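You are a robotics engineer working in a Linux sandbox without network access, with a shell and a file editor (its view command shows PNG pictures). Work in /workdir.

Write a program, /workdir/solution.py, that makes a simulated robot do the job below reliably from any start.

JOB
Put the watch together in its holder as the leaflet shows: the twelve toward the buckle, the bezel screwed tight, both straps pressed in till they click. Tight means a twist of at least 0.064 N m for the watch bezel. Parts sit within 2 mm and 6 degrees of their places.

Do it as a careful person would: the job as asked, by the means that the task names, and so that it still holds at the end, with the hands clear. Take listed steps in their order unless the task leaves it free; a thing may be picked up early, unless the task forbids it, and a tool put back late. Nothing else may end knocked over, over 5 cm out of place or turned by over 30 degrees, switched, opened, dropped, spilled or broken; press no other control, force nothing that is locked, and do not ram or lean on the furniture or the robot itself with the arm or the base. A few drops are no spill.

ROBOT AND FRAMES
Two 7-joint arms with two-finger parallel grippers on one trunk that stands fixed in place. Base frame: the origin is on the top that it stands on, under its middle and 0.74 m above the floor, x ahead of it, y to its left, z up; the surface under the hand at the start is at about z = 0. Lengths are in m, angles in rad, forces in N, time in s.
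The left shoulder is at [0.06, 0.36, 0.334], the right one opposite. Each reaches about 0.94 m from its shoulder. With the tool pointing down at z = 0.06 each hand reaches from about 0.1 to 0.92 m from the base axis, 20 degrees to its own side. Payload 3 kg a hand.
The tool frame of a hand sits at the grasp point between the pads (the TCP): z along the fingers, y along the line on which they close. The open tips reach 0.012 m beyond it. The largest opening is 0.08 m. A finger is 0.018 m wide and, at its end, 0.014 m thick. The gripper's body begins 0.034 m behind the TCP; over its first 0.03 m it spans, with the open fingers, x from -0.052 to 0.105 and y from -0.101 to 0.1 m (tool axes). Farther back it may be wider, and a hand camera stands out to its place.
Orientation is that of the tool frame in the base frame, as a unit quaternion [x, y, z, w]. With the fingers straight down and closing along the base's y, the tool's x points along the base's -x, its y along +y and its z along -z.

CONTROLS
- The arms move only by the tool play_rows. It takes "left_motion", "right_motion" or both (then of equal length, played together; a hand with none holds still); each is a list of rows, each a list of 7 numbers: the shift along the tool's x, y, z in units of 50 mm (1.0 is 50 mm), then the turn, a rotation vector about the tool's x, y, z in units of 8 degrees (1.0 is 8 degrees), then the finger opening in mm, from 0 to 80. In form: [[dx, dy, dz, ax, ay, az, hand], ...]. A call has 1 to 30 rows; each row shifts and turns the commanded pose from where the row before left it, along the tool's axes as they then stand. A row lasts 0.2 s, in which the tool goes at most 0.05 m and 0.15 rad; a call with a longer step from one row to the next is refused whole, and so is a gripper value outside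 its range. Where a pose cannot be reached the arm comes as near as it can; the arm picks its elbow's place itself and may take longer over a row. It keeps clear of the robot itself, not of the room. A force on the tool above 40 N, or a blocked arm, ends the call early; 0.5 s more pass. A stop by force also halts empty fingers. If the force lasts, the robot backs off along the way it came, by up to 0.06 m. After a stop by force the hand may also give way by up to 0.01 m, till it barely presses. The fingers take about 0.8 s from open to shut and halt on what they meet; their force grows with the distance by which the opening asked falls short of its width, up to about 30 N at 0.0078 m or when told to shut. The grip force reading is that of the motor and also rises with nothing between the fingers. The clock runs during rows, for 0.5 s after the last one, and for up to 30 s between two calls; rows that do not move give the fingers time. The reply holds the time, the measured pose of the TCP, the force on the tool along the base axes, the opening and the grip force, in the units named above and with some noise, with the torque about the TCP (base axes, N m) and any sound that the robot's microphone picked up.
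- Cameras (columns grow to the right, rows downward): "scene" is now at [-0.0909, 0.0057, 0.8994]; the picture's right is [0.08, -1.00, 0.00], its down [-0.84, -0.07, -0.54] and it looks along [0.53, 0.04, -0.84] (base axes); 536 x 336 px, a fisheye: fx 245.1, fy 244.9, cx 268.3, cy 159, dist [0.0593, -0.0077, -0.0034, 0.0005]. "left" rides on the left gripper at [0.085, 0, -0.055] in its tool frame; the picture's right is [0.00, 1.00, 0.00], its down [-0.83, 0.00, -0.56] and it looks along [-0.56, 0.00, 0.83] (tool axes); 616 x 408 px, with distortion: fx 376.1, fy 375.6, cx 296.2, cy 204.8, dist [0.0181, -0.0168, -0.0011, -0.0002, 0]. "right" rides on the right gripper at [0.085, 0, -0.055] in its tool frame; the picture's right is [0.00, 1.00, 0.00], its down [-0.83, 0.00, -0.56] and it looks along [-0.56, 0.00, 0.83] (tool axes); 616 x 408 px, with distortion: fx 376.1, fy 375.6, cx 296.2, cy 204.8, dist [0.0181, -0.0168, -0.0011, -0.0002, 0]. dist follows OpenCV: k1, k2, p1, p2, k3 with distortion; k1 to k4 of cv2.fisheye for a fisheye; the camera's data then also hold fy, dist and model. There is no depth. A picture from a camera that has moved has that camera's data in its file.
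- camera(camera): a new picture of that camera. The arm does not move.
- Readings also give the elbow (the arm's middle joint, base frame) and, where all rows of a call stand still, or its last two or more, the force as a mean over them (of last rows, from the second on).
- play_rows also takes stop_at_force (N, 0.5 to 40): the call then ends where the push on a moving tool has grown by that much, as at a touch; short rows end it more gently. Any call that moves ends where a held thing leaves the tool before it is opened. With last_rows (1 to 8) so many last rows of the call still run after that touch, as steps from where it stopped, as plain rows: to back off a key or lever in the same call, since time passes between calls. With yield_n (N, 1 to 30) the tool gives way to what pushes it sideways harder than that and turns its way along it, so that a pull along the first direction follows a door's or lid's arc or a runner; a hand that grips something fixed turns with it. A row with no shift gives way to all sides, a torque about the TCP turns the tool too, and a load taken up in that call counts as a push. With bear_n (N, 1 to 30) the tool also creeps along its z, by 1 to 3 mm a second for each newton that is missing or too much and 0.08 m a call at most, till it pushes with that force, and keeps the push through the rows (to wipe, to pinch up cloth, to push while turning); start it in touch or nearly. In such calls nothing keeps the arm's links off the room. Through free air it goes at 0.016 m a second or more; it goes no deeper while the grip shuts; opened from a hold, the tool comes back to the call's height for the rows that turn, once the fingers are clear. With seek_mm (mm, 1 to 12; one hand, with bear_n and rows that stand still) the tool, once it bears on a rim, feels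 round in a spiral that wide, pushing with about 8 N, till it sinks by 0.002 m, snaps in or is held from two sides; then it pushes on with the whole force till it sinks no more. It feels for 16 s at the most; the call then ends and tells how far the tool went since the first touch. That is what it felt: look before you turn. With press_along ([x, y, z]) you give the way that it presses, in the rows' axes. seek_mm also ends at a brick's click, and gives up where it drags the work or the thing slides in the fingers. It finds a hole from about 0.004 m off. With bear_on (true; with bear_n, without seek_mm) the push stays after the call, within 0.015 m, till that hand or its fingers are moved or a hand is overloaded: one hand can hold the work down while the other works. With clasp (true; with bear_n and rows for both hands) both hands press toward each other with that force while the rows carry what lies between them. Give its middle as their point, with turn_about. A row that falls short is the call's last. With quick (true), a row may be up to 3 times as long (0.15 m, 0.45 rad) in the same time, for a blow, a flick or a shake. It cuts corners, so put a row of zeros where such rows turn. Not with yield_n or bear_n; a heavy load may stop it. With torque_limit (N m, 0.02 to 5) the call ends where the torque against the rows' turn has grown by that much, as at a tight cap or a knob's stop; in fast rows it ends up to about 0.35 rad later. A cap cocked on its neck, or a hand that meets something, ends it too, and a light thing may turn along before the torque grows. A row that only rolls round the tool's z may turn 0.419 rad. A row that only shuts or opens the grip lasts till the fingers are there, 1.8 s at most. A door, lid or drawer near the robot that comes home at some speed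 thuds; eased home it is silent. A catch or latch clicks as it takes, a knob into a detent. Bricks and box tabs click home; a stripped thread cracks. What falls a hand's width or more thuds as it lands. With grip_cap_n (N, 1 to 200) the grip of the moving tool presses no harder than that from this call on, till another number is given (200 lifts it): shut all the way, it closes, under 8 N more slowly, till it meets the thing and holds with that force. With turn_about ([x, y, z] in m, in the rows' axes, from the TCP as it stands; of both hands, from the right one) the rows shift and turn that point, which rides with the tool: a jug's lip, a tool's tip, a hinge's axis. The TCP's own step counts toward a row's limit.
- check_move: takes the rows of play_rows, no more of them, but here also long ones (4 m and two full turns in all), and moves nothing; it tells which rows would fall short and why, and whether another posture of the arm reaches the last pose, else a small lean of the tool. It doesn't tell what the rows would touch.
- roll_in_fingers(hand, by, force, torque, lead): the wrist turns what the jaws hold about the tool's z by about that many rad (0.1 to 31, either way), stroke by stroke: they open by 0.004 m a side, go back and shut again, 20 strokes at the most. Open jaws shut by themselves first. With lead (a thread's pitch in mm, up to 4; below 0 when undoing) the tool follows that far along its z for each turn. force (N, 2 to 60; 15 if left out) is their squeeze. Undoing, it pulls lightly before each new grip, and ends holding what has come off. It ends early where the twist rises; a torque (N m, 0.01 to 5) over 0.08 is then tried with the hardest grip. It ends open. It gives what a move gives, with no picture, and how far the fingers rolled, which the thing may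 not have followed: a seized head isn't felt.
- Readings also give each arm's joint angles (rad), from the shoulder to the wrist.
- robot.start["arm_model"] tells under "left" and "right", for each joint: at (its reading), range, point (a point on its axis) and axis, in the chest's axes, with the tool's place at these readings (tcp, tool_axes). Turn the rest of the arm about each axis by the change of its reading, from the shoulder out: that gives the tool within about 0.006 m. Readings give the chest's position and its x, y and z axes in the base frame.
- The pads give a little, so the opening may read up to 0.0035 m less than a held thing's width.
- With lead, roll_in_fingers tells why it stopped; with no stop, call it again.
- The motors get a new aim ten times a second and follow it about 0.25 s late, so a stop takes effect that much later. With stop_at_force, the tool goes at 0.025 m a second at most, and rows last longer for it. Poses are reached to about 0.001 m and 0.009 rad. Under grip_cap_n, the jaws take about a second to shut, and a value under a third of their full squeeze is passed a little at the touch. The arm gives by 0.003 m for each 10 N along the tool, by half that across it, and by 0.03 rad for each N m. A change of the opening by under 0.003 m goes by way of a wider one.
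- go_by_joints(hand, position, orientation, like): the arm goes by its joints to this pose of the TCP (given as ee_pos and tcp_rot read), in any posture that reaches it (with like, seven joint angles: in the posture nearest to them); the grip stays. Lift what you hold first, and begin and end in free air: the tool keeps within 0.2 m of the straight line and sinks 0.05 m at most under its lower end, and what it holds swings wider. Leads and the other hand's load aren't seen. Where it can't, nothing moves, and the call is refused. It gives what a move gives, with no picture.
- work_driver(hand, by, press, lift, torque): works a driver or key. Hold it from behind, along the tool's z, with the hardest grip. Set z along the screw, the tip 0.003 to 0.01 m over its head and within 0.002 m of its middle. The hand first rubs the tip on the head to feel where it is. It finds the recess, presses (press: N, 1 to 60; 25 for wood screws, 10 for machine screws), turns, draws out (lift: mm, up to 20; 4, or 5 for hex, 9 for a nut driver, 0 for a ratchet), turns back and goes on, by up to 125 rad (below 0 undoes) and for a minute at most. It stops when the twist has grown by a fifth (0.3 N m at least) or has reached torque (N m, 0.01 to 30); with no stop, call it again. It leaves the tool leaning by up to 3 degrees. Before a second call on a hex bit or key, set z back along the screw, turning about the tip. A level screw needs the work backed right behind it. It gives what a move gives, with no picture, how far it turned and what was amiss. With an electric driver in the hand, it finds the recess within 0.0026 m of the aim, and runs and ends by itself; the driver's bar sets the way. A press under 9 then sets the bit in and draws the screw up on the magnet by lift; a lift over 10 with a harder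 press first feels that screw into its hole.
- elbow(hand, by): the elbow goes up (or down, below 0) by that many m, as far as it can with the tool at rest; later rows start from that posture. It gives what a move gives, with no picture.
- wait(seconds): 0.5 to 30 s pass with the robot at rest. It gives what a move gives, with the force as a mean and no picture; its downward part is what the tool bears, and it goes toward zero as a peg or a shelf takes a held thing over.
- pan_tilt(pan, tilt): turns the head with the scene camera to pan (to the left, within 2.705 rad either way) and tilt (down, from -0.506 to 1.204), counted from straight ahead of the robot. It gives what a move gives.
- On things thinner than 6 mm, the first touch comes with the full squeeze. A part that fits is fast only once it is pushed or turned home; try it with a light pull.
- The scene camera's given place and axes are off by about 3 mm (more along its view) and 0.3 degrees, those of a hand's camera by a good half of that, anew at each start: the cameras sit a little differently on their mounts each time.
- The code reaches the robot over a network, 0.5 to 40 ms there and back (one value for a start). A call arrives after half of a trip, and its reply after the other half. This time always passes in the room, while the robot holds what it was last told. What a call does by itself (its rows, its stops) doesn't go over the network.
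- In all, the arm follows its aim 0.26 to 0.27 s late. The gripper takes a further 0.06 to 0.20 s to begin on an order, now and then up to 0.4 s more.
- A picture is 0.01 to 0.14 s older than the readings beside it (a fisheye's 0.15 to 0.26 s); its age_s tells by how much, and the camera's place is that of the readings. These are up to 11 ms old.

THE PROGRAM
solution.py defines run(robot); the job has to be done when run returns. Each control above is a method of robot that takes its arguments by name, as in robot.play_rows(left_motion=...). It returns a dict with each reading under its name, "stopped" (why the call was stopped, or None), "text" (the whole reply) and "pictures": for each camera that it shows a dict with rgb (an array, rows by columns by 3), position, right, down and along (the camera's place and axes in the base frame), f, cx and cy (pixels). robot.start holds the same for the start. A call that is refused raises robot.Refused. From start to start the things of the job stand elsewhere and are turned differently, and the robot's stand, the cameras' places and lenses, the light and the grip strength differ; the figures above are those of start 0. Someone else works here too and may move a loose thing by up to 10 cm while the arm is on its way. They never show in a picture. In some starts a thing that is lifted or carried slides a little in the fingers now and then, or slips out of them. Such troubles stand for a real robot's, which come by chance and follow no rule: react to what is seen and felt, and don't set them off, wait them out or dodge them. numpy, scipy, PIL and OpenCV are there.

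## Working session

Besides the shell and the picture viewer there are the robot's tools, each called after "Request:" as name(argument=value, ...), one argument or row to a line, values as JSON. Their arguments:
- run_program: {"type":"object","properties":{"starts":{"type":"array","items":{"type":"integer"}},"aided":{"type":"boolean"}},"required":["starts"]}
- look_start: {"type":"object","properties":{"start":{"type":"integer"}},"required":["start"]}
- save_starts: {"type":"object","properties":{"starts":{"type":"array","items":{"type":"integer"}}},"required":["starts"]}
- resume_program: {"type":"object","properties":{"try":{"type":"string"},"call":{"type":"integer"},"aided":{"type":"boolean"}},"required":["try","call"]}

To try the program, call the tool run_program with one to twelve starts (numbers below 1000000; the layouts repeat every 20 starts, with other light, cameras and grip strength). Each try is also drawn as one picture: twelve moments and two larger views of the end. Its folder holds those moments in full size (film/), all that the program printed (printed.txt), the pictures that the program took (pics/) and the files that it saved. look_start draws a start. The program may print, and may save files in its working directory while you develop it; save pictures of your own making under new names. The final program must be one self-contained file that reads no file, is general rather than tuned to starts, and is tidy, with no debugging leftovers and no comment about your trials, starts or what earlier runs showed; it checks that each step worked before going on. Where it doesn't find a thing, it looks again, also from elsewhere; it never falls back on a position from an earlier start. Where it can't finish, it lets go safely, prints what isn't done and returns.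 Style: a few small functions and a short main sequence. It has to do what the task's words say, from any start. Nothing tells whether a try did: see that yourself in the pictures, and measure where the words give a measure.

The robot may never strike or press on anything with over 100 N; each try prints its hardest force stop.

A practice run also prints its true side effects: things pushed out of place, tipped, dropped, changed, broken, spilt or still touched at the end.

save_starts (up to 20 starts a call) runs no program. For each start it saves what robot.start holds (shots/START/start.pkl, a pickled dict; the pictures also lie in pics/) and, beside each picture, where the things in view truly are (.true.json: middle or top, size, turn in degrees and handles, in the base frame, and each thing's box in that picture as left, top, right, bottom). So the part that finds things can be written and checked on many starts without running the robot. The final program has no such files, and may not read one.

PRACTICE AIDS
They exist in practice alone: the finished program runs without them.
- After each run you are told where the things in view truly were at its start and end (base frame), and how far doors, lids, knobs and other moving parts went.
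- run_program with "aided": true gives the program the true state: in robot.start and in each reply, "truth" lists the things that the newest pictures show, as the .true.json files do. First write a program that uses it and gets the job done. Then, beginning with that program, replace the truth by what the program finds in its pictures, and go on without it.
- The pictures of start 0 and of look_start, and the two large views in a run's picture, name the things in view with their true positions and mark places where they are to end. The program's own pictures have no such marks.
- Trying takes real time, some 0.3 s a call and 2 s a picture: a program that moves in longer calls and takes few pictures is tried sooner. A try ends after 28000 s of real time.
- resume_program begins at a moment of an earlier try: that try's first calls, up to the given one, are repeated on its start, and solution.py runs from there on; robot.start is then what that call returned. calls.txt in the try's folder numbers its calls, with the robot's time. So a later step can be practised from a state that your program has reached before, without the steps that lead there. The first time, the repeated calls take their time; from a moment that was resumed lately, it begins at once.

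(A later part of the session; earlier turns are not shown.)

```bash
cd /workdir; cat src/f_steps.py src/g_main.py
```

```text
# ---------------------------------------------------------------- picking up and carrying

def tips_at(tool, height):
    """The tool moved up or down till the lowest corner of its fingertips is at this height."""
    lowest = carried(np.array([(9 * MM, 0, TIP), (-9 * MM, 0, TIP)]), tool)[:, 2].min()
    return pose(z=height - lowest) @ tool


def clash(bench, tool, opening, obstacles):
    """By how many mm the open fingers would reach into the obstacles, or the gripper's body into them, the leaflet or a shoulder."""
    x, y, z = carried(obstacles, inverse(tool)).T / MM
    depth, out = TIP / MM - z, np.abs(y) - opening / 2
    under = (np.abs(x) < 10.5) & (-1.5 < out) & (out < 15.5 + 0.15 * depth)
    body = carried(BODY, tool)
    ahead, _, above = (body - bench.middle).T / MM
    gaps = np.linalg.norm(np.abs(body[:, :2]) - SHOULDER, axis=1) / MM
    return max(0, *depth[under], *(30 - above), *(ahead - np.polyval(LEAFLET, above)), *(105 - gaps))


def grasps(bench, part, frame, obstacles):
    """Tool poses that take the part as it lies at this frame, each after its rank; the first figure tells how badly it fits (0 is well).

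    The fingers point down and close level. On a stand they may lean away from the leaflet; for a slanting part they reach deeper."""
    bottom = carried(part.outline[:, :3] * (1, 1, 0), frame)[:, 2].min()
    floor = min(bottom, bench.floor)
    ways = []
    for choice, grip in enumerate(part.grips):
        for turn in part.turns:
            hold = frame @ pose(*np.multiply(grip, MM), turn=turn * DEG * UP)
            tips = raised(level(hold), -5 * np.sin(slant(frame)))
            tips = at_height(tips, max(tips[2, 3], floor - 1 * MM)) @ FLIP
            for lean in (0, 5, 10, 15) if bottom > floor + 8 * MM else (0,):
                tool = tips @ pose(turn=(-np.sign(tips[0, 1]) * lean * DEG, 0, 0)) @ pose(z=-TIP)
                flaws = round(abs(hold[2, 1]) / 0.5) + round(clash(bench, tool, part.width + 14, obstacles) / 5)
                ways.append(((flaws, choice, lean), tool))
    return ways


def misfit(bench, part, frame, obstacles):
    return min(flaws for (flaws, *_), _ in grasps(bench, part, frame, obstacles))


def grasp_routes(bench, arm, part):
    """Ways to take a part to its seat, the best first."""
    ways = []
    for marks, pick in grasps(bench, part, part.frame, bench.obstacles(part)):
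        put = bench.seat(part) @ inverse(level(part.frame)) @ pick
        ways.append(((*marks, arm.strain(pick) + arm.strain(put)),
                     [at_height(pick, HOVER), pick, at_height(pick, HOVER), at_height(put, HOVER), put]))
    return [route for _, route in sorted(ways, key=rank)]


def close_on(arm, part):
    arm.grip(0, grip_cap_n=part.squeeze)
    if not -3 < arm.read('opening') / MM - part.width < 5:
        arm.grip(part.width + 14)
        part.frame = None
        raise Trouble('the fingers did not close on it')


def pick_up(bench, part):
    over, grasp = bench.choose(lambda arm: grasp_routes(bench, arm, part))[:2]
    arm = bench.arm
    arm.width = part.width + 14
    arm.move(over)
    if not part.shows(arm.look(), leeway=2.5):
        raise Trouble('it is no longer there')
    if arm.feel(grasp):
        if arm.tool()[2, 3] > grasp[2, 3] + 4.5 * MM:
            bench.bumps.append(carried(MM * np.array([(0, side * (arm.width / 2 + 7), 12) for side in (-1, 1)]), arm.tool()))
            raise Trouble('something is in the way of the fingers')
        grasp = at_height(grasp, arm.tool()[2, 3] + 1 * MM)
    arm.settle(grasp, (1.0, 0.5, 0.7))
    close_on(arm, part)
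    held = inverse(arm.tool()) @ part.frame
    part.held, arm.load = pose(y=-carried(np.array([(place(inverse(held))[0], 0, MM)]), held)[0, 1]) @ held, part
    if arm.feel(raised(arm.tool(), 10), force=5):
        arm.let_go()
        raise Trouble('it is caught on something')


def aim(bench, part):
    """Carries the part over its seat; gives the tool pose that seats it, from a fresh look at the case and at the part in the fingers."""
    arm = bench.arm
    arm.rise(HOVER)
    arm.move(at_height(bench.seat(part) @ inverse(part.held), HOVER))
    views = [arm.look()]
    if not bench.case.shows(views[0].without(part.points(arm.tool() @ part.held)).without(carried(HEAD, bench.case.frame)), leeway=1.2):
        views = bench.view_case()
    views = [view.seen_from(arm.mount) for view in views]
    spread = within((2.5, 0.5, 2.5), (1.5, 6, 0 if part.round else 2))
    held, quality = fit(part.outline, views, part.held, spread, pivot=pose(z=0.8 * TIP))
    if quality > max(0.5, score(part.outline, views, part.held[None])[0] + 0.1):
        part.held = held
    return bench.seat(part) @ inverse(part.held)


def approach(arm, tool, tolerance, tries=12):
    arm.move(at_height(tool, max(HOVER, tool[2, 3] + 6 * MM)), raised(tool, 6), step=0.02)
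    arm.settle(raised(tool, 6), 1.2)
    arm.move(tool, step=2 * MM)
    arm.settle(tool, tolerance, tries)


def lay_down(bench, tools):
    """Lowers the held part to the first of these tool poses that is in reach, or till it touches, and lets it go."""
    arm = bench.arm
    arm.rise(HOVER)
    over, low = bench.choose(lambda arm: [[at_height(tool, HOVER), tool] for tool in tools])
    arm.move(over)
    arm.settle(over, 1.2)
    arm.feel(low, force=2.5, step=2 * MM)
    arm.let_go()


# ---------------------------------------------------------------- parts that have fallen

def lay_flat(bench, part):
    """Sets a part that hangs aslant in the fingers on a bare spot, where it comes to lie flat."""
    here, obstacles = bench.arm.tool(), bench.obstacles(part)
    tools = [tips_at(pose(*place(spot)) @ spin(turn * DEG) @ pose(*-place(here)) @ here, bench.floor + 1 * MM)
             for spot in bench.case.frame @ CLEARINGS for turn in (0, 45, -45, 90, -90)]
    tools.sort(key=lambda tool: (round(clash(bench, tool, part.width + 18, obstacles) / 5), round(apart(tool, here), 2)))
    lay_down(bench, tools)
    part.frame = at_height(level(part.frame), bench.floor)


def way_out(bench, part, pad):
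    """A short chain of small shifts for the pad on the part, which brings it past the obstacles to where it can be grasped.

    The part follows only about half as far as the pad goes, so where there is room the chain is gone twice."""
    flat, obstacles = level(part.frame), bench.obstacles(part)
    both = np.vstack([part.points(flat, margin=-4 * MM), pad])
    tree = cKDTree(obstacles[obstacles[:, 2] > part.points(part.frame)[:, 2].mean() + 1 * MM, :2])
    queue, seen = [(0, [(0, 0)])], set()

    def shift(cell):
        return pose(*flat[:3, :2] @ cell * 5 * MM)

    def scrape(cell, points=both):
        return np.sum(tree.query(carried(points, shift(cell))[:, :2])[0] < 3 * MM)

    @cache
    def open_at(cell):
        return misfit(bench, part, shift(cell) @ flat, obstacles) == 0

    while queue and len(seen) < 2000:
        cost, path = heappop(queue)
        x, y = path[-1]
        if (x, y) not in seen and shift((x, y))[0, 3] < 8 * MM:          # never on toward the leaflet
            seen.add((x, y))
            if len(path) > 3 and not scrape((x, y)) and all(open_at((x + i, y + j)) for i, j in ((0, 0), (2, 0), (-2, 0), (0, 1), (0, -1))):
                again = takewhile(lambda cell: not scrape(cell, pad), [(x + i, y + j) for i, j in path[1:]])
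                return [shift(cell) for cell in [*path, *again][:20]]
            for cell in ((x + 1, y), (x - 1, y), (x, y + 1), (x, y - 1)):
                heappush(queue, (cost + 1 + 2 * scrape(cell), path + [cell]))
    raise Trouble('it is hemmed in')


def set_down(arm, over, low):
    """Brings the shut fingers straight down; tells whether they touched something."""
    arm.width = 0.0
    arm.move(over)
    arm.settle(over, 1.0)
    return arm.feel(low, force=2.5, step=2 * MM)


def drag(bench, part):
    """Draws a part that the fingers cannot get round into the open, under their shut tips."""
    obstacles = bench.obstacles(part)
    middle = at_height(level(part.frame @ pose(*part.outline[:, :3].mean(axis=0))), bench.floor)
    tools = [middle @ pose(y=side * MM) @ spin(turn * DEG) @ FLIP @ pose(z=-TIP) for side in (0, 5, -5, 9, -9) for turn in (90, 270, 0, 180)]
    tools.sort(key=lambda tool: round(clash(bench, tool, 0, obstacles) / 4))
    over, low = bench.choose(lambda arm: [[at_height(tool, HOVER), tool] for tool in tools if arm.strain(tool) < 120 * DEG])
    arm, shifts = bench.arm, way_out(bench, part, carried(flat_top((-8, 8), (-13, 13), 0), low))
    set_down(arm, over, raised(low, -8))
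    arm.play(arm.rows([shift @ arm.tool() for shift in shifts], step=2.6 * MM), bear_n=3)
    part.frame = pose(*place(shifts[-1]) / 2) @ level(part.frame)


def shove(bench, part):
    """Pushes a strap that leans on something along its length, so that it comes off."""
    obstacles, flat = bench.obstacles(part), at_height(level(part.frame), bench.floor + 3 * MM)
    tree, ways = cKDTree(obstacles[obstacles[:, 2] > flat[2, 3], :2]), []
    for end, way in ((0.0, 1), (part.outline[:, 0].max(), -1)):
        crowd = np.sum(tree.query(part.points(flat @ pose(x=way * 60 * MM))[:, :2])[0] < 3 * MM)
        for side, turn in product((0, 4, -4, 8, -8), (90, 270)):
            sweep = [flat @ pose(end + way * x * MM, side * MM) @ spin(turn * DEG) @ FLIP @ pose(z=-TIP) for x in (-22, 0, 22, 46)]
            ways.append(((round(max(clash(bench, tool, 0, obstacles) for tool in sweep) / 4), crowd), sweep))
    over, low, end = bench.choose(lambda arm: [[at_height(sweep[0], HOVER), sweep[0], sweep[-1]] for _, sweep in sorted(ways, key=rank)])
    if set_down(bench.arm, over, low):
        raise Trouble('something is in the way of the fingers')
    bench.arm.feel(end)
    part.frame = pose(*place(end) - place(low)) @ flat


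def loosen(bench, part):
    """Gets a part out of a tight spot. For a strap that does not lie flat, the two ways take turns."""
    (shove if part.is_strap and slant(part.frame) > 20 * DEG and part.missed % 2 else drag)(bench, part)


def topple(bench, part):
    """A strap that stands on its edge shows too little of itself to be recognised, so the best match will do."""
    found = bench.search(part, bench.survey(STATIONS[0]), on_edge=True)
    if not found:
        raise Trouble('it is not in sight')
    part.frame = found[0]
    loosen(bench, part)


def take_over(bench, part):
    """The idle hand takes a strap from behind, clear of the fingers that hold it, and is the working one from then on."""
    giver, taker = bench.arm, bench.idle
    frame = giver.tool() @ part.held @ pose(z=2.5 * MM, turn=(np.pi, 0, 0))
    holds = [pose(*np.multiply(grip, MM), turn=turn * DEG * UP) @ FLIP @ pose(z=-TIP) for grip in part.grips for turn in part.turns]
    tool = frame @ min(holds, key=lambda hold: (abs(place(inverse(giver.tool()) @ frame @ hold)[0]) < 26 * MM,
                                                round(taker.strain(bench.seat(part) @ hold))))
    taker.present(tool @ pose(z=-0.08))
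    taker.width = part.width + 20
    taker.move(tool @ pose(z=-0.03))
    if taker.feel(tool):
        raise Trouble('the hands are in each other\'s way')
    taker.settle(tool, (1.0, 0.5, 1.0))
    close_on(taker, part)
    giver.let_go()
    part.frame, part.held, taker.load = None, inverse(taker.tool()) @ frame, part
    bench.arm, bench.idle = taker, giver


def turn_over(bench, part):
    """Turns a strap face up by passing it from hand to hand."""
    sign = bench.arm.sign
    bench.arm.come(MEETING)
    bench.arm.present(tool_at(MEETING, sign * 90 * DEG, tilt=(sign * 90 * DEG, 0, 0)))
    try:
        take_over(bench, part)
    finally:
        bench.idle.play(bench.idle.rows([bench.idle.tool() @ pose(z=-0.06)], step=0.015))
        bench.idle.park()
        bench.arm.come(bench.middle + STATIONS[0])


# ---------------------------------------------------------------- the parts that lie loose in the case

def drop_in(bench, part):
    """The fingers do not fit into the case, so they let the part go just over its mouth."""
    low = tips_at(aim(bench, part), bench.case.frame[2, 3] + 1.5 * MM)
    approach(bench.arm, raised(low, 3), (0.8, 0.8, 1.5))
    if not bench.arm.feel(low, step=1.5 * MM):
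        bench.arm.settle(low, (0.8, 0.8, 1.0))
    bench.arm.let_go()


def over_case(bench, yaw, millimetres):
    return tips_at(tool_at(place(bench.case.frame), yaw * DEG), bench.case.frame[2, 3] + millimetres * MM)


def nudge(bench, part):
    """Draws the fingertips together just over the mouth, to push in a part that hangs on its edge."""
    bench.view_case()
    arm = bench.arm
    for yaw in (45, 135):
        tool = over_case(bench, arm.sign * yaw, 1.2)
        arm.width = 72.0
        approach(arm, raised(tool, 10), 1.0)
        if not arm.feel(tool, step=1.5 * MM):
            arm.settle(tool, (1.0, 1.0, 0.4))
        arm.grip(36, grip_cap_n=3)
        arm.grip(50)
        arm.rise()


def looks_seated(bench, part):
    views = bench.view_case()
    frame, quality = fit(part.inset, views, bench.seat(part), within(0.7, (0, 0, 0 if part.round else 3)))
    error = inverse(bench.seat(part)) @ frame
    return quality > GOOD and np.linalg.norm(place(error)) < 2 * MM and abs(split(error)[1]) < 4 * DEG


def feels_seated(bench, part):
    """The glass hardly shows, so the shut fingers feel whether its top is level with the mouth."""
    bench.view_case()
    arm = bench.arm
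    arm.width = 0.0
    flush = over_case(bench, arm.sign * 90, 0)
    approach(arm, raised(flush, 7), 1.0)
    arm.feel(raised(flush, -3), force=2.5, step=1 * MM)
    top = arm.tool()[2, 3] - flush[2, 3]
    arm.rise()
    arm.grip(60)
    return -0.9 * MM < top < 1.7 * MM


# ---------------------------------------------------------------- the bezel and the straps

def screw_on(bench, part):
    arm, tool = bench.arm, aim(bench, part)
    approach(arm, raised(tool, 7), (0.4, 0.4, 1.0), tries=25)
    arm.play([], rest=10, bear_n=4)
    if arm.tool()[2, 3] > raised(tool, 4.5)[2, 3]:
        raise Trouble('it does not go onto the thread')
    arm.let_go()
    tighten(bench, part)


def tighten(bench, part):
    """Turns the bezel clockwise till two strokes have met the twist. The light grip slides before the thread can strip."""
    bench.arm.rise(HOVER)
    start, end = bench.choose(lambda arm: [[over_case(bench, arm.sign * middle + yaw, -1) for yaw in (70, -70)] for middle in (90, 120, 150)])
    arm, stops = bench.arm, 0
    arm.width = part.width + 14
    approach(arm, raised(start, 8), 1.0)
    for _ in range(12):
        arm.move(start)
        arm.settle(start, (0.5, 0.4, 0.8))
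        close_on(arm, part)
        stroke = arm.rows([pose(*place(arm.tool()) - place(end)) @ end], step=MM)
        if 'torque' in str(arm.play(stroke, torque_limit=TIGHT, bear_n=2)):
            stops += 1
            arm.play(arm.rows([arm.tool() @ spin(15 * DEG)], step=MM, turn=0.06))       # a stop lets the wrist spring back a little
        arm.grip(part.width + 14)
        if stops == 2:
            part.fast = True
            return
    raise Trouble('it does not get tight')


def lay_out(bench, part):
    """Lays a strap on its bar or, if this arm cannot get there, on a stand that is free, leaning away from the leaflet."""
    spots = [bench.seat(part) @ pose(x=12 * MM)]
    for other in bench.parts:
        if other.is_strap and other.home is not None and (other is part or other.done):
            home = bench.case.frame @ other.home @ pose(x=other.stand[:, 0].mean() - part.stand[:, 0].mean())
            spots.append(pose(*place(home), turn=(0, -10 * DEG, 0)) @ spin(split(home)[1]))
    lay_down(bench, spots @ inverse(part.held))


def coax(arm, part, seat):
    """For a strap that has not clicked at the first push: feels for the gap, slides it to and fro under pressure, then eases it."""
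    arm.play([], rest=3, bear_n=6, seek_mm=3)
    for shift in (0.0, -1.2, 1.2, 1.2, -1.2):
        if not part.fast:
            arm.play(arm.rows([pose(*seat[:3, 0] * shift * MM) @ arm.tool()], step=0.5 * MM), rest=3, bear_n=5)
    if not part.fast:
        arm.move(raised(arm.tool(), 2), step=1 * MM)


def press_in(bench, part):
    """Presses the rolled end down between the lugs till it clicks. That takes a square hold, so a strap is first laid on its bar."""
    arm, seat = bench.arm, bench.seat(part)
    tool = seat @ inverse(part.held)
    square = slant(FLIP @ part.held) < 4 * DEG and abs(place(inverse(part.held))[0] / MM - part.grips[0][0]) < 4
    on_bar = part.frame is not None and apart(part.frame, seat) < 25 * MM
    if part.fast:                       # it lay between the lugs and caught as it was lifted: straight back down
        tool = at_height(arm.tool(), tool[2, 3])
    elif on_bar and fit(STITCHES, bench.views, part.frame, within((0, 0.4, 0.4), (1, 0, 0.3)), rounds=10)[1] < 0.25:
        return turn_over(bench, part)
    elif not (on_bar and square):
        return lay_out(bench, part)
    else:
        arm.grip(0, grip_cap_n=25)
        arm.move(raised(tool, 5.5), step=2 * MM)
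        arm.settle(raised(tool, 5.5), (0.5, 0.3, 0.7), tries=25)
    arm.feel(raised(tool, -3), force=5, step=1.5 * MM)
    if not part.fast:
        coax(arm, part, seat)
    arm.let_go()


def is_tight(bench, part):
    return part.fast and looks_seated(bench, part)


def is_clicked(bench, part):
    frame, quality = fit(part.outline, bench.view_case(), bench.seat(part), within(1.0, 2))
    return part.fast and quality > 0.5 and apart(frame, bench.seat(part)) < 4 * MM


# ---------------------------------------------------------------- the job

def watch_parts():
    """The parts in the order of the leaflet."""
    loose = dict(mount=drop_in, mend=nudge, leeway=12)
    strap = dict(mount=press_in, check=is_clicked, mend=topple, grips=[(x, 0, -4) for x in (24, 40, 10, 68, 83)], width=20, turns=(0, 180))
    lugs = pose(25 * MM, 0, -10 * MM)
    return [
        Thing('spacer ring', SPACER, round_top(16), SPACER_INSET, pose(z=-9 * MM), check=looks_seated, round=True, **loose),
        Thing('movement', DIAL, round_top(11), DIAL_INSET, pose(z=-9 * MM), check=looks_seated, grips=[(0, 0, 1)], **loose),
        Thing('dial rim', RIM, round_top(16.5), RIM, pose(z=-4 * MM), check=looks_seated, round=True, **loose),
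        Thing('glass', GLASS, round_top(11), None, pose(z=-2 * MM), check=feels_seated, round=True, **loose),
        Thing('bezel', BEZEL, round_top(22), BEZEL, pose(z=-5 * MM), screw_on, is_tight, tighten, leeway=1.5, round=True, grips=[(0, 0, 3.3)], width=47),
        Thing('buckle strap', BUCKLE_STRAP, flat_top((4, 60), (-6, 6), 0), None, lugs, **strap),
        Thing('long strap', LONG_STRAP, flat_top((6, 97), (-6, 6), 0), None, spin(np.pi) @ lugs, **strap)]


def attempt(bench, part):
    """One go at a part from wherever it is: in the hand, nearly in its seat, or somewhere on the board."""
    def nearly_seated():
        return part.frame is not None and apart(part.frame, bench.seat(part)) < part.leeway * MM

    if not bench.arm.load:
        part.missed += 1
        if nearly_seated() or not bench.locate(part) or nearly_seated():
            part.frame = None
            return part.mend(bench, part)
        if part.missed % 4 == 0 or misfit(bench, part, part.frame, bench.obstacles(part)) > (0 if part.is_strap else 2):
            return loosen(bench, part)
        pick_up(bench, part)
        part.missed = 0
        if not part.is_strap and slant(part.frame) > 8 * DEG:
            return lay_flat(bench, part)
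    part.mount(bench, part)


@contextmanager
def noted(part):
    try:
        yield
    except Trouble as trouble:
        print(f'{part.name}: {trouble}')


def assemble(bench, part):
    bench.present, bench.arm.misses, bench.idle.misses = part, 0, 0
    for _ in range(20):
        with noted(part):
            if bench.arm.load or not part.fast:
                attempt(bench, part)
        with noted(part):
            bench.arm.rise(HOVER)
            if not bench.arm.load and part.check(bench, part):
                part.frame, part.done = bench.seat(part), True
                return
    raise Trouble(f'the {part.name} could not be fitted')


def run(robot):
    parts = watch_parts()
    bench = Bench(robot, parts)
    try:
        bench.prepare()
        for part in 2 * parts:          # the second round is for a strap that has come out again
            if not part.done:
                assemble(bench, part)
    except (Trouble, Blocked, robot.Refused) as trouble:
        print(f'Stopped: {trouble}.')
    try:
        if bench.arm.load:
            lay_flat(bench, bench.arm.load)
        bench.arm.park()
    except (Trouble, Blocked, robot.Refused) as trouble:
        print(f'The hand could not be drawn back: {trouble}.')
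    undone = ', '.join(part.name for part in parts if not part.done)
    print(f'Not done: {undone}.' if undone else 'The watch is together.')
```

```bash
cd /workdir; ls runs | tail -20; cat dev/harness.py; grep -v CHECK runs/061_start208/log.txt | cut -c1-220 | awk 'NR>230 && NR<420'
```

```text
059_start94
059_start99
060_start200
060_start201
060_start202
060_start203
060_start204
060_start205
060_start206
060_start207
060_start208
060_start209
060_start210
060_start211
061_start202
061_start203
061_start204
061_start208
061_start213
061_start214


# ======== development harness
import pickle as _pickle, time as _time, sys as _sys, re as _re
_KNOWN = _re.compile(r'(t|left_.*?|right_.*?|chest .*?|head pan, tilt|.* joints allow .*?):')
np.set_printoptions(suppress=True, linewidth=220, precision=1, sign=' ')
_LOG = open('log.txt', 'w'); _SHOTS = []; _ST = dict(n=0, truth={}, truth_now={}, t=0, pics=0)
def _log(*a): print(f"[{_ST['n']:3d} {_ST['t']:4.0f}s]", *a, file=_LOG, flush=True)
def _desc(f):
    t, y = split(f if f[2, 2] > 0 else f @ FLIP); return np.r_[place(f) * 1000, t[:2] / DEG, y / DEG]
class _Spy:
    def __init__(s, r): s._r = r; s.start = r.start; s.Refused = r.Refused
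    def __getattr__(s, k):
        def call(**kw):
            _ST['n'] += 1
            out = getattr(s._r, k)(**kw)
            _ST['t'] = out.get('t', _ST['t'])
            extra = [l for l in str(out.get('text')).split('\n') if l and not l.startswith('stops so far') and not (l.startswith('hardest press') and _ST.get('hard') == l or l.startswith('hardest press') and _ST.update(hard=l)) and not _KNOWN.match(l)]
            if extra and k not in ('check_move', 'camera') and not out.get('stopped') or 'limit' in str(out.get('stopped')): _log('    TEXT', k, out.get('stopped'), extra)
            if k == 'check_move' and 'every row is in reach' not in out['text']: _log('    CHECK', [a for a in kw], out['text'][:300])
            if out.get('stopped') or out.get('heard') or _ST.get('torque'):
                _ST['torque'] = 'torque grew' in (out.get('stopped') or '')
                side = 'left' if 'left_motion' in kw or kw.get('hand') == 'left' else 'right'
                _log('   ', k, (out.get('stopped') or '').replace('the force on the tool changed by as much as was asked', 'TOUCH').split(';')[0][:90], 'HEARD', out.get('heard'), np.array(out[side + '_ee_pos']) * 1000, out[side + '_force'], out[side + '_ft_torque'], out[side + '_opening'], np.array(out[side + '_joint angles']))
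            for t in out.get('truth') or []:
                if 'size' in t and 'leaflet' not in t['name']:
                    v = np.r_[np.array(t['centre']) * 1000, t['yaw'], t['tilt']]
                    _ST['truth_now'][t['name']] = v
                    if t['name'] not in _ST['truth'] or np.abs(v - _ST['truth'][t['name']]).max() > 1.1:
                        if t['name'] in _ST['truth']: _log('        truth', t['name'], v)
                        _ST['truth'][t['name']] = v
            return out
        return call
def _name(E): return next((k for k, v in globals().items() if v is E and k.isupper()), '?')
_fit = fit
def fit(edges, views, guess, spread, pivot=None, **kw):
    f, q = _fit(edges, views, guess, spread, pivot, **kw)
    if 'count' not in kw:
        d = inverse(guess) @ f
        hand = pivot is not None and edges is not OPEN_PADS
        _log('  fit', _name(edges), 'IN HAND' if hand else _desc(f), f'q={q:.2f}', 'moved', (place(f) - place(guess)) * 1000,
             (guess[:3, :3] @ Rotation.from_matrix(d[:3, :3]).as_rotvec()) / DEG, f'q0={score(edges, views, guess[None])[0]:.2f}')
        _SHOTS.append(dict(fit=_name(edges), views=[v.picture.get('_id') for v in views], guess=guess, frame=f, hand=hand, q=q, n=_ST['n']))
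    return f, q
_look = Arm.look
def _look2(self):
    v = _look(self); v.picture['_id'] = len(_SHOTS)
    p = dict(v.picture); p['rgb'] = cv2.imencode('.png', p['rgb'])[1]
    _SHOTS.append(dict(pic=p, load=self.load and self.load.name, held=self.load and self.load.held, truth=dict(_ST['truth_now']), tool=self.tool(), mount=self.mount, opening=self.read('opening'), side=self.side, n=_ST['n']))
    return v
Arm.look = _look2
def _wrap(owner, name):
    f = owner[name] if isinstance(owner, dict) else getattr(owner, name)
    def g(*a, **k):
        n0 = _ST['n']
        if name not in ('settle', 'feel', 'grip'): _log('>', name, *[x.name for x in a if isinstance(x, Thing)])
        r = f(*a, **k)
        if name in ('settle', 'feel'): _log('   ', name, a[0].side, _ST['n'] - n0, 'calls, err', place(inverse(a[1]) @ a[0].tool()) * 1000, 'at', _desc(a[0].tool()), r or '')
        elif name == 'grip': _log('    grip', a[1], a[0].read('opening'), a[0].read('finger_force'), a[0].read('force'), a[0].read('ft_torque'), a[0].side, np.array(a[0].read('joint angles')))
        elif name in ('come', 'present'): _log('   ', a[0].side, np.array(a[0].read('joint angles')))
        elif isinstance(r, (bool, np.bool_)): _log('<', name, r)
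        elif name == 'way_out': _log('<', name, *[place(x)[:2] * 1000 for x in r[::2]])
        elif name == 'search': _log('<', name, *[_desc(x) for x in r[:2]])
        return r
    if isinstance(owner, dict): owner[name] = g
    else: setattr(owner, name, g)
for _n in ('settle', 'feel', 'grip', 'come', 'present'): _wrap(Arm, _n)
for _n in ('survey', 'search'): _wrap(Bench, _n)
for _n in ('pick_up', 'drop_in', 'nudge', 'looks_seated', 'feels_seated', 'screw_on', 'tighten', 'press_in', 'is_clicked', 'lay_down', 'coax', 'lay_out', 'drag', 'lay_flat', 'way_out', 'turn_over', 'take_over', 'topple', 'shove'): _wrap(globals(), _n)
_run = run
def run(robot):
    t0 = _time.time()
    try: _run(_Spy(robot))
    finally:
        _pickle.dump(_SHOTS, open('shots.pkl', 'wb'))
        print('last seen', *[f'{k}: {v}' for k, v in _ST['truth_now'].items()], sep='\n   ', file=_LOG, flush=True)
        print('calls', _ST['n'], 'robot s', round(_ST['t']), 'real s', round(_time.time() - t0))
[347  437s]     TEXT play_rows None ["left hand out of reach, approached as far as the arm can: row 1 (row 1: the arm can't take that pose from this posture; short by 0.012 m and 0.0 rad)"]
[348  438s]     TEXT play_rows None ["left hand out of reach, approached as far as the arm can: row 1 (row 1: the arm can't take that pose from this posture; short by 0.012 m and 0.0 rad)"]
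[349  438s]     TEXT play_rows None ["left hand out of reach, approached as far as the arm can: row 1 (row 1: the arm can't take that pose from this posture; short by 0.012 m and 0.0 rad)"]
last seen
   movement spacer ring: [243. 265.  25. -90.   0.]
   watch movement: [ 303.  200.   26. -115.    0.]
   watch bezel: [243. -68.  27. -90.   0.]
   buckle strap: [238.  31.  34. -90.   0.]
   long watch strap: [334. 259.  11. -89.   0.]
   open watch case: [236. 101.  35. -90.   0.]
   watch board: [288. 100.  18. -90.   0.]
   dial rim: [303.   0.  24. -90.   0.]
   watch glass: [313. 100.  24. -90.   0.]
   cloth basket: [ 423. -400.   40.  -90.    0.]
```

```bash
cd /workdir; grep -v CHECK runs/061_start208/log.txt | cut -c1-250 | grep -n "" | sed -n '150,236p'; cat runs/061_start208/printed.txt | head -20; cat dev/exp_lean.py
```

```text
150:[199  282s] > pick_up long strap
151:[202  284s]   fit LONG_STRAP [ 337.7  196.2    8.9    0.     0.3   91.2] q=0.97 moved [ 0.2  0.2 -0. ] [-0.  0. -0.] q0=0.96
152:[203  288s]     play_rows stopped in row 16 (right hand): TOUCH HEARD None [ 334.6  263.4   33.3] [-0.3, 0.7, 0.4] [-0.01, -0.01, 0.0] 0.0339 [ 1.1  0.8  0.1  1.6 -0.1  0.7 -0.4]
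153:[203  288s]     feel right 1 calls, err [  0.6   1.4 -14.1] at [ 334.6  263.4   33.3    0.1    0.1   91.5] True
154:[204  290s] > is_clicked long strap
155:[210  294s]   fit CASE [238.  100.5  40.9   0.    0.  -90.4] q=0.78 moved [ 0.1  0.2 -0.3] [ 0.  0. -0.] q0=0.77
156:[210  294s]   fit LONG_STRAP [238.7 125.1  21.8   6.4  -1.3  87.9] q=0.24 moved [ 0.5 -0.3 -9.1] [ 6.4 -1.2 -1.6] q0=-0.31
157:[210  294s] < is_clicked False
158:[215  298s]   fit LONG_STRAP [ 338.   196.1    8.9    0.     0.2   91.4] q=0.91 moved [ 0.4  0.1  0. ] [-0.  -0.1  0.1] q0=0.90
159:[215  298s] > drag long strap
160:[216  298s] > way_out long strap
161:[216  298s] < way_out [ 0.  0.] [ 4.9  5.1] [  9.8  10.2] [  9.5  20.2]
162:[218  303s]     settle right 1 calls, err [ 0.7 -0.9  0.4] at [ 337.4  249.4   75.6   -0.2   -0.  -178.7] 
163:[219  309s]     play_rows stopped in row 28 (right hand): TOUCH HEARD None [ 338.1  249.2   24.6] [0.0, 0.1, 1.0] [0.02, -0.05, -0.03] 0.0002 [ 0.8  0.9  0.4  1.7 -0.5  0.7 -1.7]
164:[219  309s]     feel right 1 calls, err [  1.4  -0.7 -12.7] at [ 338.1  249.2   24.6    0.2    0.1 -178.7] True
165:[220  312s]         truth long watch strap [341. 258.  11. -89.   0.]
166:[221  314s] > is_clicked long strap
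167:[227  320s]   fit CASE [237.8 100.3  41.3   0.    0.  -90.3] q=0.79 moved [-0.2 -0.2  0.4] [ 0.   0.   0.1] q0=0.79
168:[227  320s]   fit LONG_STRAP [238.5 125.   21.8   6.3  -1.3  88.3] q=0.21 moved [ 0.6 -0.2 -9.5] [ 6.3 -1.2 -1.3] q0=-0.24
169:[227  320s] < is_clicked False
170:[232  324s]   fit LONG_STRAP [342.  204.3   8.9   0.1  -1.2  91.5] q=0.94 moved [-0.8 -1.9 -0. ] [ 0.1 -1.2  0.1] q0=0.69
171:[232  324s] > pick_up long strap
172:[235  326s]   fit LONG_STRAP [342.2 204.3   8.9   0.1  -1.2  91.5] q=0.95 moved [ 0.3 -0.   0. ] [ 0.  0. -0.] q0=0.94
173:[236  330s]     feel right 1 calls, err [ 1.2  0.1 -5.1] at [339.8 286.1  24.4  -0.1  -0.1  91.5] 
174:[248  342s]     TEXT play_rows stopped in row 2 (right hand): the force on the tool passed its limit at 41 N (the readings are from after the stop); the commanded pose is now the measured one ['stopped in row 2 (right hand): the force on the tool pas
175:[248  342s]     play_rows stopped in row 2 (right hand): the force on the tool passed its limit at 41 N (the reading HEARD None [ 339.8  286.9   21.2] [-0.7, -2.2, 2.0] [-0.03, 0.07, 0.05] 0.0339 [ 1.   0.9  0.2  1.5 -0.2  0.7 -0.3]
176:[249  343s] > is_clicked long strap
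177:[250  344s] > come
178:[252  348s]     right [ 0.9 -0.   0.1  2.1 -0.   1.1 -0.6]
179:[257  352s]   fit CASE [238.1 100.4  41.1   0.    0.  -90.3] q=0.77 moved [ 0.2  0.1 -0.1] [ 0.  0. -0.] q0=0.77
180:[257  352s]   fit LONG_STRAP [238.9 124.7  22.5   6.   -2.3  88.5] q=0.25 moved [ 0.7 -0.7 -8.6] [ 6.  -2.2 -1.2] q0=-0.34
181:[257  352s] < is_clicked False
182:[262  356s]   fit LONG_STRAP [342.1 204.4   8.6   0.1  -0.8  91.5] q=0.89 moved [ 0.1  0.1 -0.3] [-0.1  0.4 -0. ] q0=0.90
183:[262  356s] > pick_up long strap
184:[265  358s]   fit LONG_STRAP [342.3 204.4   8.6   0.1  -0.8  91.4] q=0.95 moved [ 0.2  0.   0. ] [ 0.   0.  -0.1] q0=0.94
185:[266  363s]     feel right 1 calls, err [-1.   2.5 -2.4] at [337.5 288.3  21.5   0.1  -0.1  91.8] 
186:[269  365s]     TEXT play_rows stopped in row 2 (right hand): the force on the tool passed its limit at 40 N (the readings are from after the stop); the commanded pose is now the measured one ['stopped in row 2 (right hand): the force on the tool pas
187:[269  365s]     play_rows stopped in row 2 (right hand): the force on the tool passed its limit at 40 N (the reading HEARD None [ 340.   288.3   21.3] [1.4, -0.9, 2.2] [0.04, 0.04, 0.0] 0.0341 [ 1.1  0.9  0.1  1.5 -0.1  0.7 -0.4]
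188:[270  367s] > is_clicked long strap
189:[273  373s] > come
190:[274  375s]     left [ 0.7 -0.5 -0.   2.5 -0.   1.1 -0.8]
191:[279  379s]   fit CASE [238.1 100.7  41.    0.    0.  -90.5] q=0.92 moved [ 0.   0.3 -0.2] [ 0.   0.  -0.1] q0=0.90
192:[279  379s]   fit LONG_STRAP [241.7 125.4  25.7   3.5  -0.5  90.8] q=0.17 moved [ 3.4 -0.2 -5.3] [ 3.5 -0.5  1.3] q0=0.01
193:[279  379s] < is_clicked False
194:[292  385s]   fit LONG_STRAP [342.5 204.2   8.6  -0.1  -1.6  91.4] q=0.97 moved [ 0.4 -0.2 -0. ] [-0.2 -0.8 -0.1] q0=0.96
195:[292  385s] > pick_up long strap
196:[299  389s]   fit LONG_STRAP [342.3 203.9   8.6  -0.1  -1.6  91.6] q=0.97 moved [-0.2 -0.3 -0. ] [-0.   0.   0.2] q0=0.96
197:[300  393s]     play_rows stopped in row 17 (left hand): TOUCH HEARD None [ 342.9  245.3   33.4] [-0.4, 0.4, 1.4] [0.02, -0.02, 0.01] 0.0342 [-0.3  0.3  0.4  2.9 -1.2  0.1 -0.3]
198:[300  393s]     feel left 1 calls, err [  1.    1.2 -14.4] at [342.9 245.3  33.4   0.1   0.1 -88.5] True
199:[301  395s] > is_clicked long strap
200:[307  400s]   fit CASE [237.9 100.5  40.4   0.    0.  -90.4] q=0.92 moved [-0.2 -0.1 -0.5] [ 0.  0.  0.] q0=0.89
201:[307  400s]   fit LONG_STRAP [ 231.8  126.8   27.5    2.1    0.6   85. ] q=0.10 moved [-6.3  1.2 -2.9] [ 2.   0.6 -4.6] q0=0.00
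202:[307  400s] < is_clicked False
203:[320  405s]   fit LONG_STRAP [342.3 204.4   9.   -0.1  -1.7  91.5] q=0.97 moved [-0.2  0.2  0.5] [ 0.1 -0.1  0.1] q0=0.96
204:[320  405s] > drag long strap
205:[321  405s] > way_out long strap
206:[321  405s] < way_out [ 0.  0.] [-10.   -0.3] [-15.1   4.6]
207:[324  412s]     settle left 2 calls, err [-0.3 -0.1  0.7] at [ 340.6  256.9   75.3    0.5    0.1 -178.2] 
208:[325  418s]     play_rows stopped in row 27 (left hand): TOUCH HEARD None [ 341.1  257.3   24.7] [-1.1, -0.3, 1.2] [-0.02, 0.03, 0.01] 0.0 [-0.2  0.3  0.3  2.8 -1.3  0.1 -1.8]
209:[325  418s]     feel left 1 calls, err [  0.2  -0.5 -13.3] at [ 341.1  257.3   24.7    0.2    0.  -178.7] True
210:[326  421s]         truth long watch strap [334. 259.  11. -89.   0.]
211:[327  422s]     TEXT play_rows None ["left hand out of reach, approached as far as the arm can: row 3 (row 3: the arm would meet the robot's body; short by 0.01 m and 0.0 rad)"]
212:[328  423s]     TEXT play_rows None ["left hand out of reach, approached as far as the arm can: row 1 (row 1: the arm would meet the robot's body; short by 0.011 m and 0.0 rad)"]
213:[329  424s]     TEXT play_rows None ["left hand out of reach, approached as far as the arm can: row 1 (row 1: the arm can't take that pose from this posture; short by 0.012 m and 0.0 rad)"]
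214:[330  424s]     TEXT play_rows None ["left hand out of reach, approached as far as the arm can: row 1 (row 1: the arm can't take that pose from this posture; short by 0.012 m and 0.0 rad)"]
215:[331  425s]     TEXT play_rows None ["left hand out of reach, approached as far as the arm can: row 1 (row 1: the arm can't take that pose from this posture; short by 0.012 m and 0.0 rad)"]
216:[332  426s]     TEXT play_rows None ["left hand out of reach, approached as far as the arm can: row 1 (row 1: the arm can't take that pose from this posture; short by 0.013 m and 0.0 rad)"]
217:[333  427s]     TEXT play_rows None ["left hand out of reach, approached as far as the arm can: row 1 (row 1: the arm would meet the robot's body; short by 0.011 m and 0.0 rad)"]
218:[334  427s]     TEXT play_rows None ["left hand out of reach, approached as far as the arm can: row 1 (row 1: the arm can't take that pose from this posture; short by 0.013 m and 0.0 rad)"]
219:[335  428s]     TEXT play_rows None ["left hand out of reach, approached as far as the arm can: row 1 (row 1: the arm can't take that pose from this posture; short by 0.012 m and 0.0 rad)"]
220:[336  429s]     TEXT play_rows None ["left hand out of reach, approached as far as the arm can: row 1 (row 1: the arm can't take that pose from this posture; short by 0.013 m and 0.0 rad)"]
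221:[337  430s]     TEXT play_rows None ["left hand out of reach, approached as far as the arm can: row 1 (row 1: the arm can't take that pose from this posture; short by 0.012 m and 0.0 rad)"]
222:[338  430s]     TEXT play_rows None ["left hand out of reach, approached as far as the arm can: row 1 (row 1: the arm can't take that pose from this posture; short by 0.013 m and 0.0 rad)"]
223:[339  431s]     TEXT play_rows None ["left hand out of reach, approached as far as the arm can: row 1 (row 1: the arm would meet the robot's body; short by 0.011 m and 0.0 rad)"]
224:[340  432s]     TEXT play_rows None ["left hand out of reach, approached as far as the arm can: row 1 (row 1: the arm can't take that pose from this posture; short by 0.012 m and 0.0 rad)"]
225:[341  433s]     TEXT play_rows None ["left hand out of reach, approached as far as the arm can: row 1 (row 1: the arm would meet the robot's body; short by 0.011 m and 0.0 rad)"]
226:[342  433s]     TEXT play_rows None ["left hand out of reach, approached as far as the arm can: row 1 (row 1: the arm would meet the robot's body; short by 0.011 m and 0.0 rad)"]
227:[343  434s]     TEXT play_rows None ["left hand out of reach, approached as far as the arm can: row 1 (row 1: the arm can't take that pose from this posture; short by 0.012 m and 0.0 rad)"]
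228:[344  435s]     TEXT play_rows None ["left hand out of reach, approached as far as the arm can: row 1 (row 1: the arm can't take that pose from this posture; short by 0.012 m and 0.0 rad)"]
229:[345  436s]     TEXT play_rows None ["left hand out of reach, approached as far as the arm can: row 1 (row 1: the arm can't take that pose from this posture; short by 0.012 m and 0.0 rad)"]
230:[346  436s]     TEXT play_rows None ["left hand out of reach, approached as far as the arm can: row 1 (row 1: the arm can't take that pose from this posture; short by 0.012 m and 0.0 rad)"]
231:[347  437s]     TEXT play_rows None ["left hand out of reach, approached as far as the arm can: row 1 (row 1: the arm can't take that pose from this posture; short by 0.012 m and 0.0 rad)"]
232:[348  438s]     TEXT play_rows None ["left hand out of reach, approached as far as the arm can: row 1 (row 1: the arm can't take that pose from this posture; short by 0.012 m and 0.0 rad)"]
233:[349  438s]     TEXT play_rows None ["left hand out of reach, approached as far as the arm can: row 1 (row 1: the arm can't take that pose from this posture; short by 0.012 m and 0.0 rad)"]
234:last seen
235:   movement spacer ring: [243. 265.  25. -90.   0.]
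236:   watch movement: [ 303.  200.   26. -115.    0.]
DROP buckle strap -9.968318579493452
DROP long strap -10.667837845280134
long strap: something is in the way of the fingers
long strap: something is in the way of the fingers
long strap: the right hand did not get where it should (stopped in row 2 (right hand): the force on the tool passed its limit at 41 N (the readings are from after the stop); the commanded pose is now the measured one)
long strap: the right hand did not get where it should (stopped in row 2 (right hand): the force on the tool passed its limit at 40 N (the readings are from after the stop); the commanded pose is now the measured one)
long strap: something is in the way of the fingers
long strap: the left hand did not get where it should (None)
long strap: the left hand did not get where it should (None)
long strap: the left hand did not get where it should (None)
long strap: the left hand did not get where it should (None)
long strap: the left hand did not get where it should (None)
long strap: the left hand did not get where it should (None)
long strap: the left hand did not get where it should (None)
long strap: the left hand did not get where it should (None)
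long strap: the left hand did not get where it should (None)
long strap: the left hand did not get where it should (None)
long strap: the left hand did not get where it should (None)
long strap: the left hand did not get where it should (None)
long strap: the left hand did not get where it should (None)

# ======== experiment: straps only; each is first laid off the side of its own stand
_lay_out0, _N, _T0 = lay_out, {}, _time.time()
def lay_out(bench, part):
    arm = bench.arm
    if 'rnd' not in _ST: _ST['rnd'] = np.random.default_rng(int(arm.robot.start['pictures']['scene']['rgb'].sum()))
    if part.name not in _N:
        _N[part.name] = 1
        off = _ST['rnd'].uniform(7.5, 11) * _ST['rnd'].choice([-1, 1], p=[0.65, 0.35])
        _log('DROP', part.name, off); print('DROP', part.name, off)
        arm.move(pose(x=off * MM, y=_ST['rnd'].uniform(-5, 5) * MM, z=-_ST['rnd'].uniform(3, 8) * MM) @ arm.tool())
        return arm.let_go()
    return _lay_out0(bench, part)
_play = Arm.play
def _play2(self, rows, rest=1, **options):
    if _time.time() - _T0 > 1500: raise Blocked('experiment timed out')
    return _play(self, rows, rest, **options)
Arm.play = _play2
def _run(robot):
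    parts = watch_parts(); bench = Bench(robot, parts); bench.prepare()
    try:
        for part in 2 * parts[5:]:
            if not part.done: assemble(bench, part)
    except (Trouble, Blocked, robot.Refused) as e: print('Stopped', e)
    print([(p.name, p.fast, p.done) for p in parts[5:]])
```

```bash
cd /workdir; grep -v CHECK runs/061_start208/log.txt | cut -c1-250 | grep -n "" | sed -n '1,20p;100,150p'; cd dev; cat pv.py; python pv.py 2 061_start208:202,235,299,320
```

```text
1:[  0    0s]   fit OPEN_PADS [542.8 -73.8 342.5   0.1  -0.   -0.1] q=0.97 moved [-0.  -1.2  0.1] [ 0.1 -0.  -0.1] q0=0.40
2:[  0    0s]   fit OPEN_PADS [537.6 405.5 265.3  -0.   -0.    0. ] q=0.93 moved [ 2.4 -0.5  0.6] [-0. -0.  0.] q0=0.32
3:[  5    7s] > come
4:[  6   12s]     right [ 0.9 -0.   0.1  2.1 -0.   1.1 -0.5]
5:[  6   12s] > survey
6:[ 11   17s] > search case
7:[ 11   17s] < search [237.4  99.8  40.6  -0.2   0.4  90.1] [ 230.6  -78.5   19.6   -3.2   -8.9 -151.5]
8:[ 16   28s]   fit CASE [ 238.    99.7   41.2    0.     0.    90.1] q=0.80 moved [ 0.6 -0.1  0.7] [ 0.  0.  0.] q0=0.74
9:[ 16   28s] > search spacer ring
10:[ 16   28s] < search [242.7 264.8  22.5   0.    0.5 -89.9] [302.  199.3  24.2  -4.   -5.  -89.9]
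11:[ 16   28s] > search movement
12:[ 16   28s] < search [ 302.7  200.    22.2   -0.3    1.7 -113.8] [241.1 266.7  18.8   3.    2.7 -60.4]
13:[ 16   28s] > search dial rim
14:[ 16   28s] < search [303.4   0.1  23.8  -2.1   1.8 -89.9] [295.9  -9.8   7.5  -8.5   5.6 -89.9]
15:[ 16   28s] > search bezel
16:[ 16   28s] < search [244.7 -67.   24.7   1.6   1.  -89.9] [246.2 -65.6  26.8   2.4   0.7 -89.9]
17:[ 16   28s] > search buckle strap
18:[ 16   28s] < search [367.3  32.8  21.6  -0.9   0.1 -89.8] [366.8  31.9  18.8  -1.6   2.7 -89.8]
19:[ 16   28s] > search long strap
20:[ 16   28s] < search [ 367.1  156.9   21.3    1.6    0.6   89.7] [370.2 150.7  35.5   2.9  -4.8  89.1]
100:[131  199s]     play_rows stopped in row 7 (right hand): TOUCH HEARD snap [ 237.8   51.5   39.3] [0.3, -3.0, -0.1] [0.02, -0.01, 0.0] 0.0198 [ 1.1  0.4  0.1  2.5 -0.1  0.2 -0.4]
101:[131  199s]         truth buckle strap [237.  31.  34. -90.   1.]
102:[131  199s]     feel right 1 calls, err [-1.1  0.1 -2.4] at [237.8  51.5  39.3  -0.3   0.5  90.2] True
103:[132  200s]     grip 32 0.032 0.1 [0.3, 0.2, -0.2] [-0.02, -0.02, 0.0] right [ 1.1  0.4  0.   2.5 -0.1  0.2 -0.4]
104:[133  201s] > is_clicked buckle strap
105:[139  205s]   fit CASE [237.9 100.2  41.    0.    0.  -90.3] q=0.77 moved [ 0.   0.5 -0.4] [ 0.   0.  -0.4] q0=0.75
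106:[139  205s]   fit BUCKLE_STRAP [237.8  75.2  30.8   0.2   0.1 -90.6] q=0.87 moved [ 0.  -0.  -0.2] [ 0.2  0.1 -0.3] q0=0.87
107:[139  205s] < is_clicked True
108:[144  209s]   fit LONG_STRAP [367.2 158.8  20.5  -0.2  -1.   90.1] q=0.86 moved [ 0.1  1.8 -0.8] [-1.8 -1.6  0.4] q0=0.56
109:[144  209s] > pick_up long strap
110:[147  212s]   fit LONG_STRAP [367.2 158.   20.5  -0.2  -1.   90.1] q=0.94 moved [-0.  -0.7  0. ] [ 0. -0. -0.] q0=0.92
111:[148  216s]     play_rows stopped in row 18 (right hand): TOUCH HEARD None [ 366.2  181.4   26.4] [0.1, -0.1, -0.2] [-0.02, 0.0, 0.0] 0.0339 [ 1.1  0.7 -0.1  2.  -0.2  0.4 -0.3]
112:[148  216s]     feel right 1 calls, err [ 1.3 -0.7  1.9] at [366.2 181.4  26.4   0.1 -10.   90.1] True
113:[150  218s]     settle right 2 calls, err [ 0.5 -0.1 -0.4] at [365.2 182.2  27.8   0.1 -10.   90.1] 
114:[151  220s]     grip 0 0.0204 11.6 [0.6, 0.6, -0.7] [0.04, 0.03, -0.01] right [ 1.1  0.7 -0.1  2.  -0.2  0.4 -0.3]
115:[152  221s]         truth long watch strap [366. 211.  33. -90.   1.]
116:[152  221s]     feel right 1 calls, err [-0.2  0.3  0.2] at [364.9 182.4  37.5   0.1 -10.   90.1] 
117:[152  221s] > press_in long strap
118:[152  221s] DROP long strap -10.667837845280134
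119:[153  222s]         truth long watch strap [355. 209.  29. -90.   1.]
120:[154  223s]         truth long watch strap [354. 208.  17. -89.  43.]
121:[154  223s]     grip 32 0.0326 0.1 [0.5, 0.4, 0.7] [0.01, -0.01, 0.0] right [ 1.2  0.7 -0.1  2.  -0.3  0.4 -0.2]
122:[155  224s] > is_clicked long strap
123:[161  228s]   fit CASE [237.9 100.4  40.8   0.    0.  -90.4] q=0.78 moved [ 0.   0.2 -0.2] [ 0.  0. -0.] q0=0.77
124:[161  228s]   fit LONG_STRAP [238.5 125.4  21.2   6.2  -1.5  88.5] q=0.25 moved [ 0.5  0.  -9.5] [ 6.2 -1.4 -1.1] q0=-0.38
125:[161  228s] < is_clicked False
126:[166  232s]   fit LONG_STRAP [353.3 155.4  18.   -2.1 -20.1  90.2] q=0.66 moved [-1.7 -1.  -7.6] [ -1.9 -19.1   0.1] q0=0.01
127:[166  232s] > shove long strap
128:[168  236s]         truth long watch strap [336. 233.  11. -89.   0.]
129:[169  237s]     settle right 1 calls, err [-0.9  0.6  0.3] at [349.8 282.5  75.7  -0.3  -0.2   0.3] 
130:[170  243s]     play_rows stopped in row 28 (right hand): TOUCH HEARD None [ 349.9  281.9   24.7] [0.0, 0.4, 0.7] [0.01, 0.01, 0.03] 0.0 [ 1.3  0.9 -0.2  1.5  0.2  0.7  1. ]
131:[170  243s]     feel right 1 calls, err [-1.  -0.  -1.9] at [349.9 281.9  24.7   0.1  -0.1  -0.2] True
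132:[171  245s] > is_clicked long strap
133:[177  251s]   fit CASE [238.  100.3  41.1   0.    0.  -90.3] q=0.79 moved [ 0.1 -0.1  0.3] [ 0.  0.  0.] q0=0.79
134:[177  251s]   fit LONG_STRAP [ 237.8  125.1   21.8    6.2    2.    92.6] q=0.21 moved [-0.3 -0.2 -9.2] [ 6.3  1.9  2.9] q0=-0.24
135:[177  251s] < is_clicked False
136:[182  255s]   fit LONG_STRAP [336.8 160.7   9.5  -0.5  -4.5  90.5] q=0.50 moved [-16.4   5.2  -8.5] [  1.6  15.6   0.3] q0=-0.17
137:[182  255s]   fit LONG_STRAP [336.6 179.7   8.4   0.2  -0.5  90.6] q=0.89 moved [-16.6  24.3  -9.6] [  2.3  19.6   0.4] q0=-0.17
138:[182  255s] > drag long strap
139:[183  255s] > way_out long strap
140:[183  255s] < way_out [ 0.  0.] [-0.1 10. ] [-0.2 20. ] [-0.3 30. ]
141:[185  261s]     settle right 1 calls, err [ 0.   0.2 -0.3] at [ 336.1  231.9   76.3    0.2    0.2 -179.5] 
142:[186  267s]     play_rows stopped in row 30 (right hand): TOUCH HEARD None [ 336.5  230.9   24.5] [0.1, 0.6, 0.7] [0.01, 0.01, -0.01] 0.0 [ 0.8  0.8  0.3  1.8 -0.4  0.7 -1.8]
143:[186  267s]     feel right 1 calls, err [  0.4   1.2 -12.4] at [ 336.5  230.9   24.5   -0.3    0.1 -179.5] True
144:[187  271s]         truth long watch strap [337. 249.  11. -89.   0.]
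145:[188  272s] > is_clicked long strap
146:[194  278s]   fit CASE [237.9 100.2  41.2   0.    0.  -90.4] q=0.79 moved [-0.1 -0.1  0.2] [ 0.   0.  -0.1] q0=0.79
147:[194  278s]   fit LONG_STRAP [238.7 125.   22.1   6.3  -1.7  88.2] q=0.20 moved [ 0.7 -0.2 -9.1] [ 6.3 -1.6 -1.4] q0=-0.27
148:[194  278s] < is_clicked False
149:[199  282s]   fit LONG_STRAP [ 337.5  196.     8.9    0.     0.3   91.3] q=0.92 moved [ 1.1  1.3  0.5] [ 0.   0.3  0.7] q0=0.79
150:[199  282s] > pick_up long strap
from ld import *
# usage: pv.py cols run:n,n,n run:n ...
t=[]
for a in sys.argv[2:]:
    run,ns=a.split(':'); S,view=shots(run); P=[i for i,s in enumerate(S) if 'pic' in s]
    for n in map(int,ns.split(',')):
        i=min(P,key=lambda i:abs(S[i]['n']-n)); im=S[i]['pic']['rgb'].copy(); cv2.putText(im,f"{run} {S[i]['n']}",(5,15),0,0.5,(255,255,0),1); t.append(im)
show(t,int(sys.argv[1]))
```

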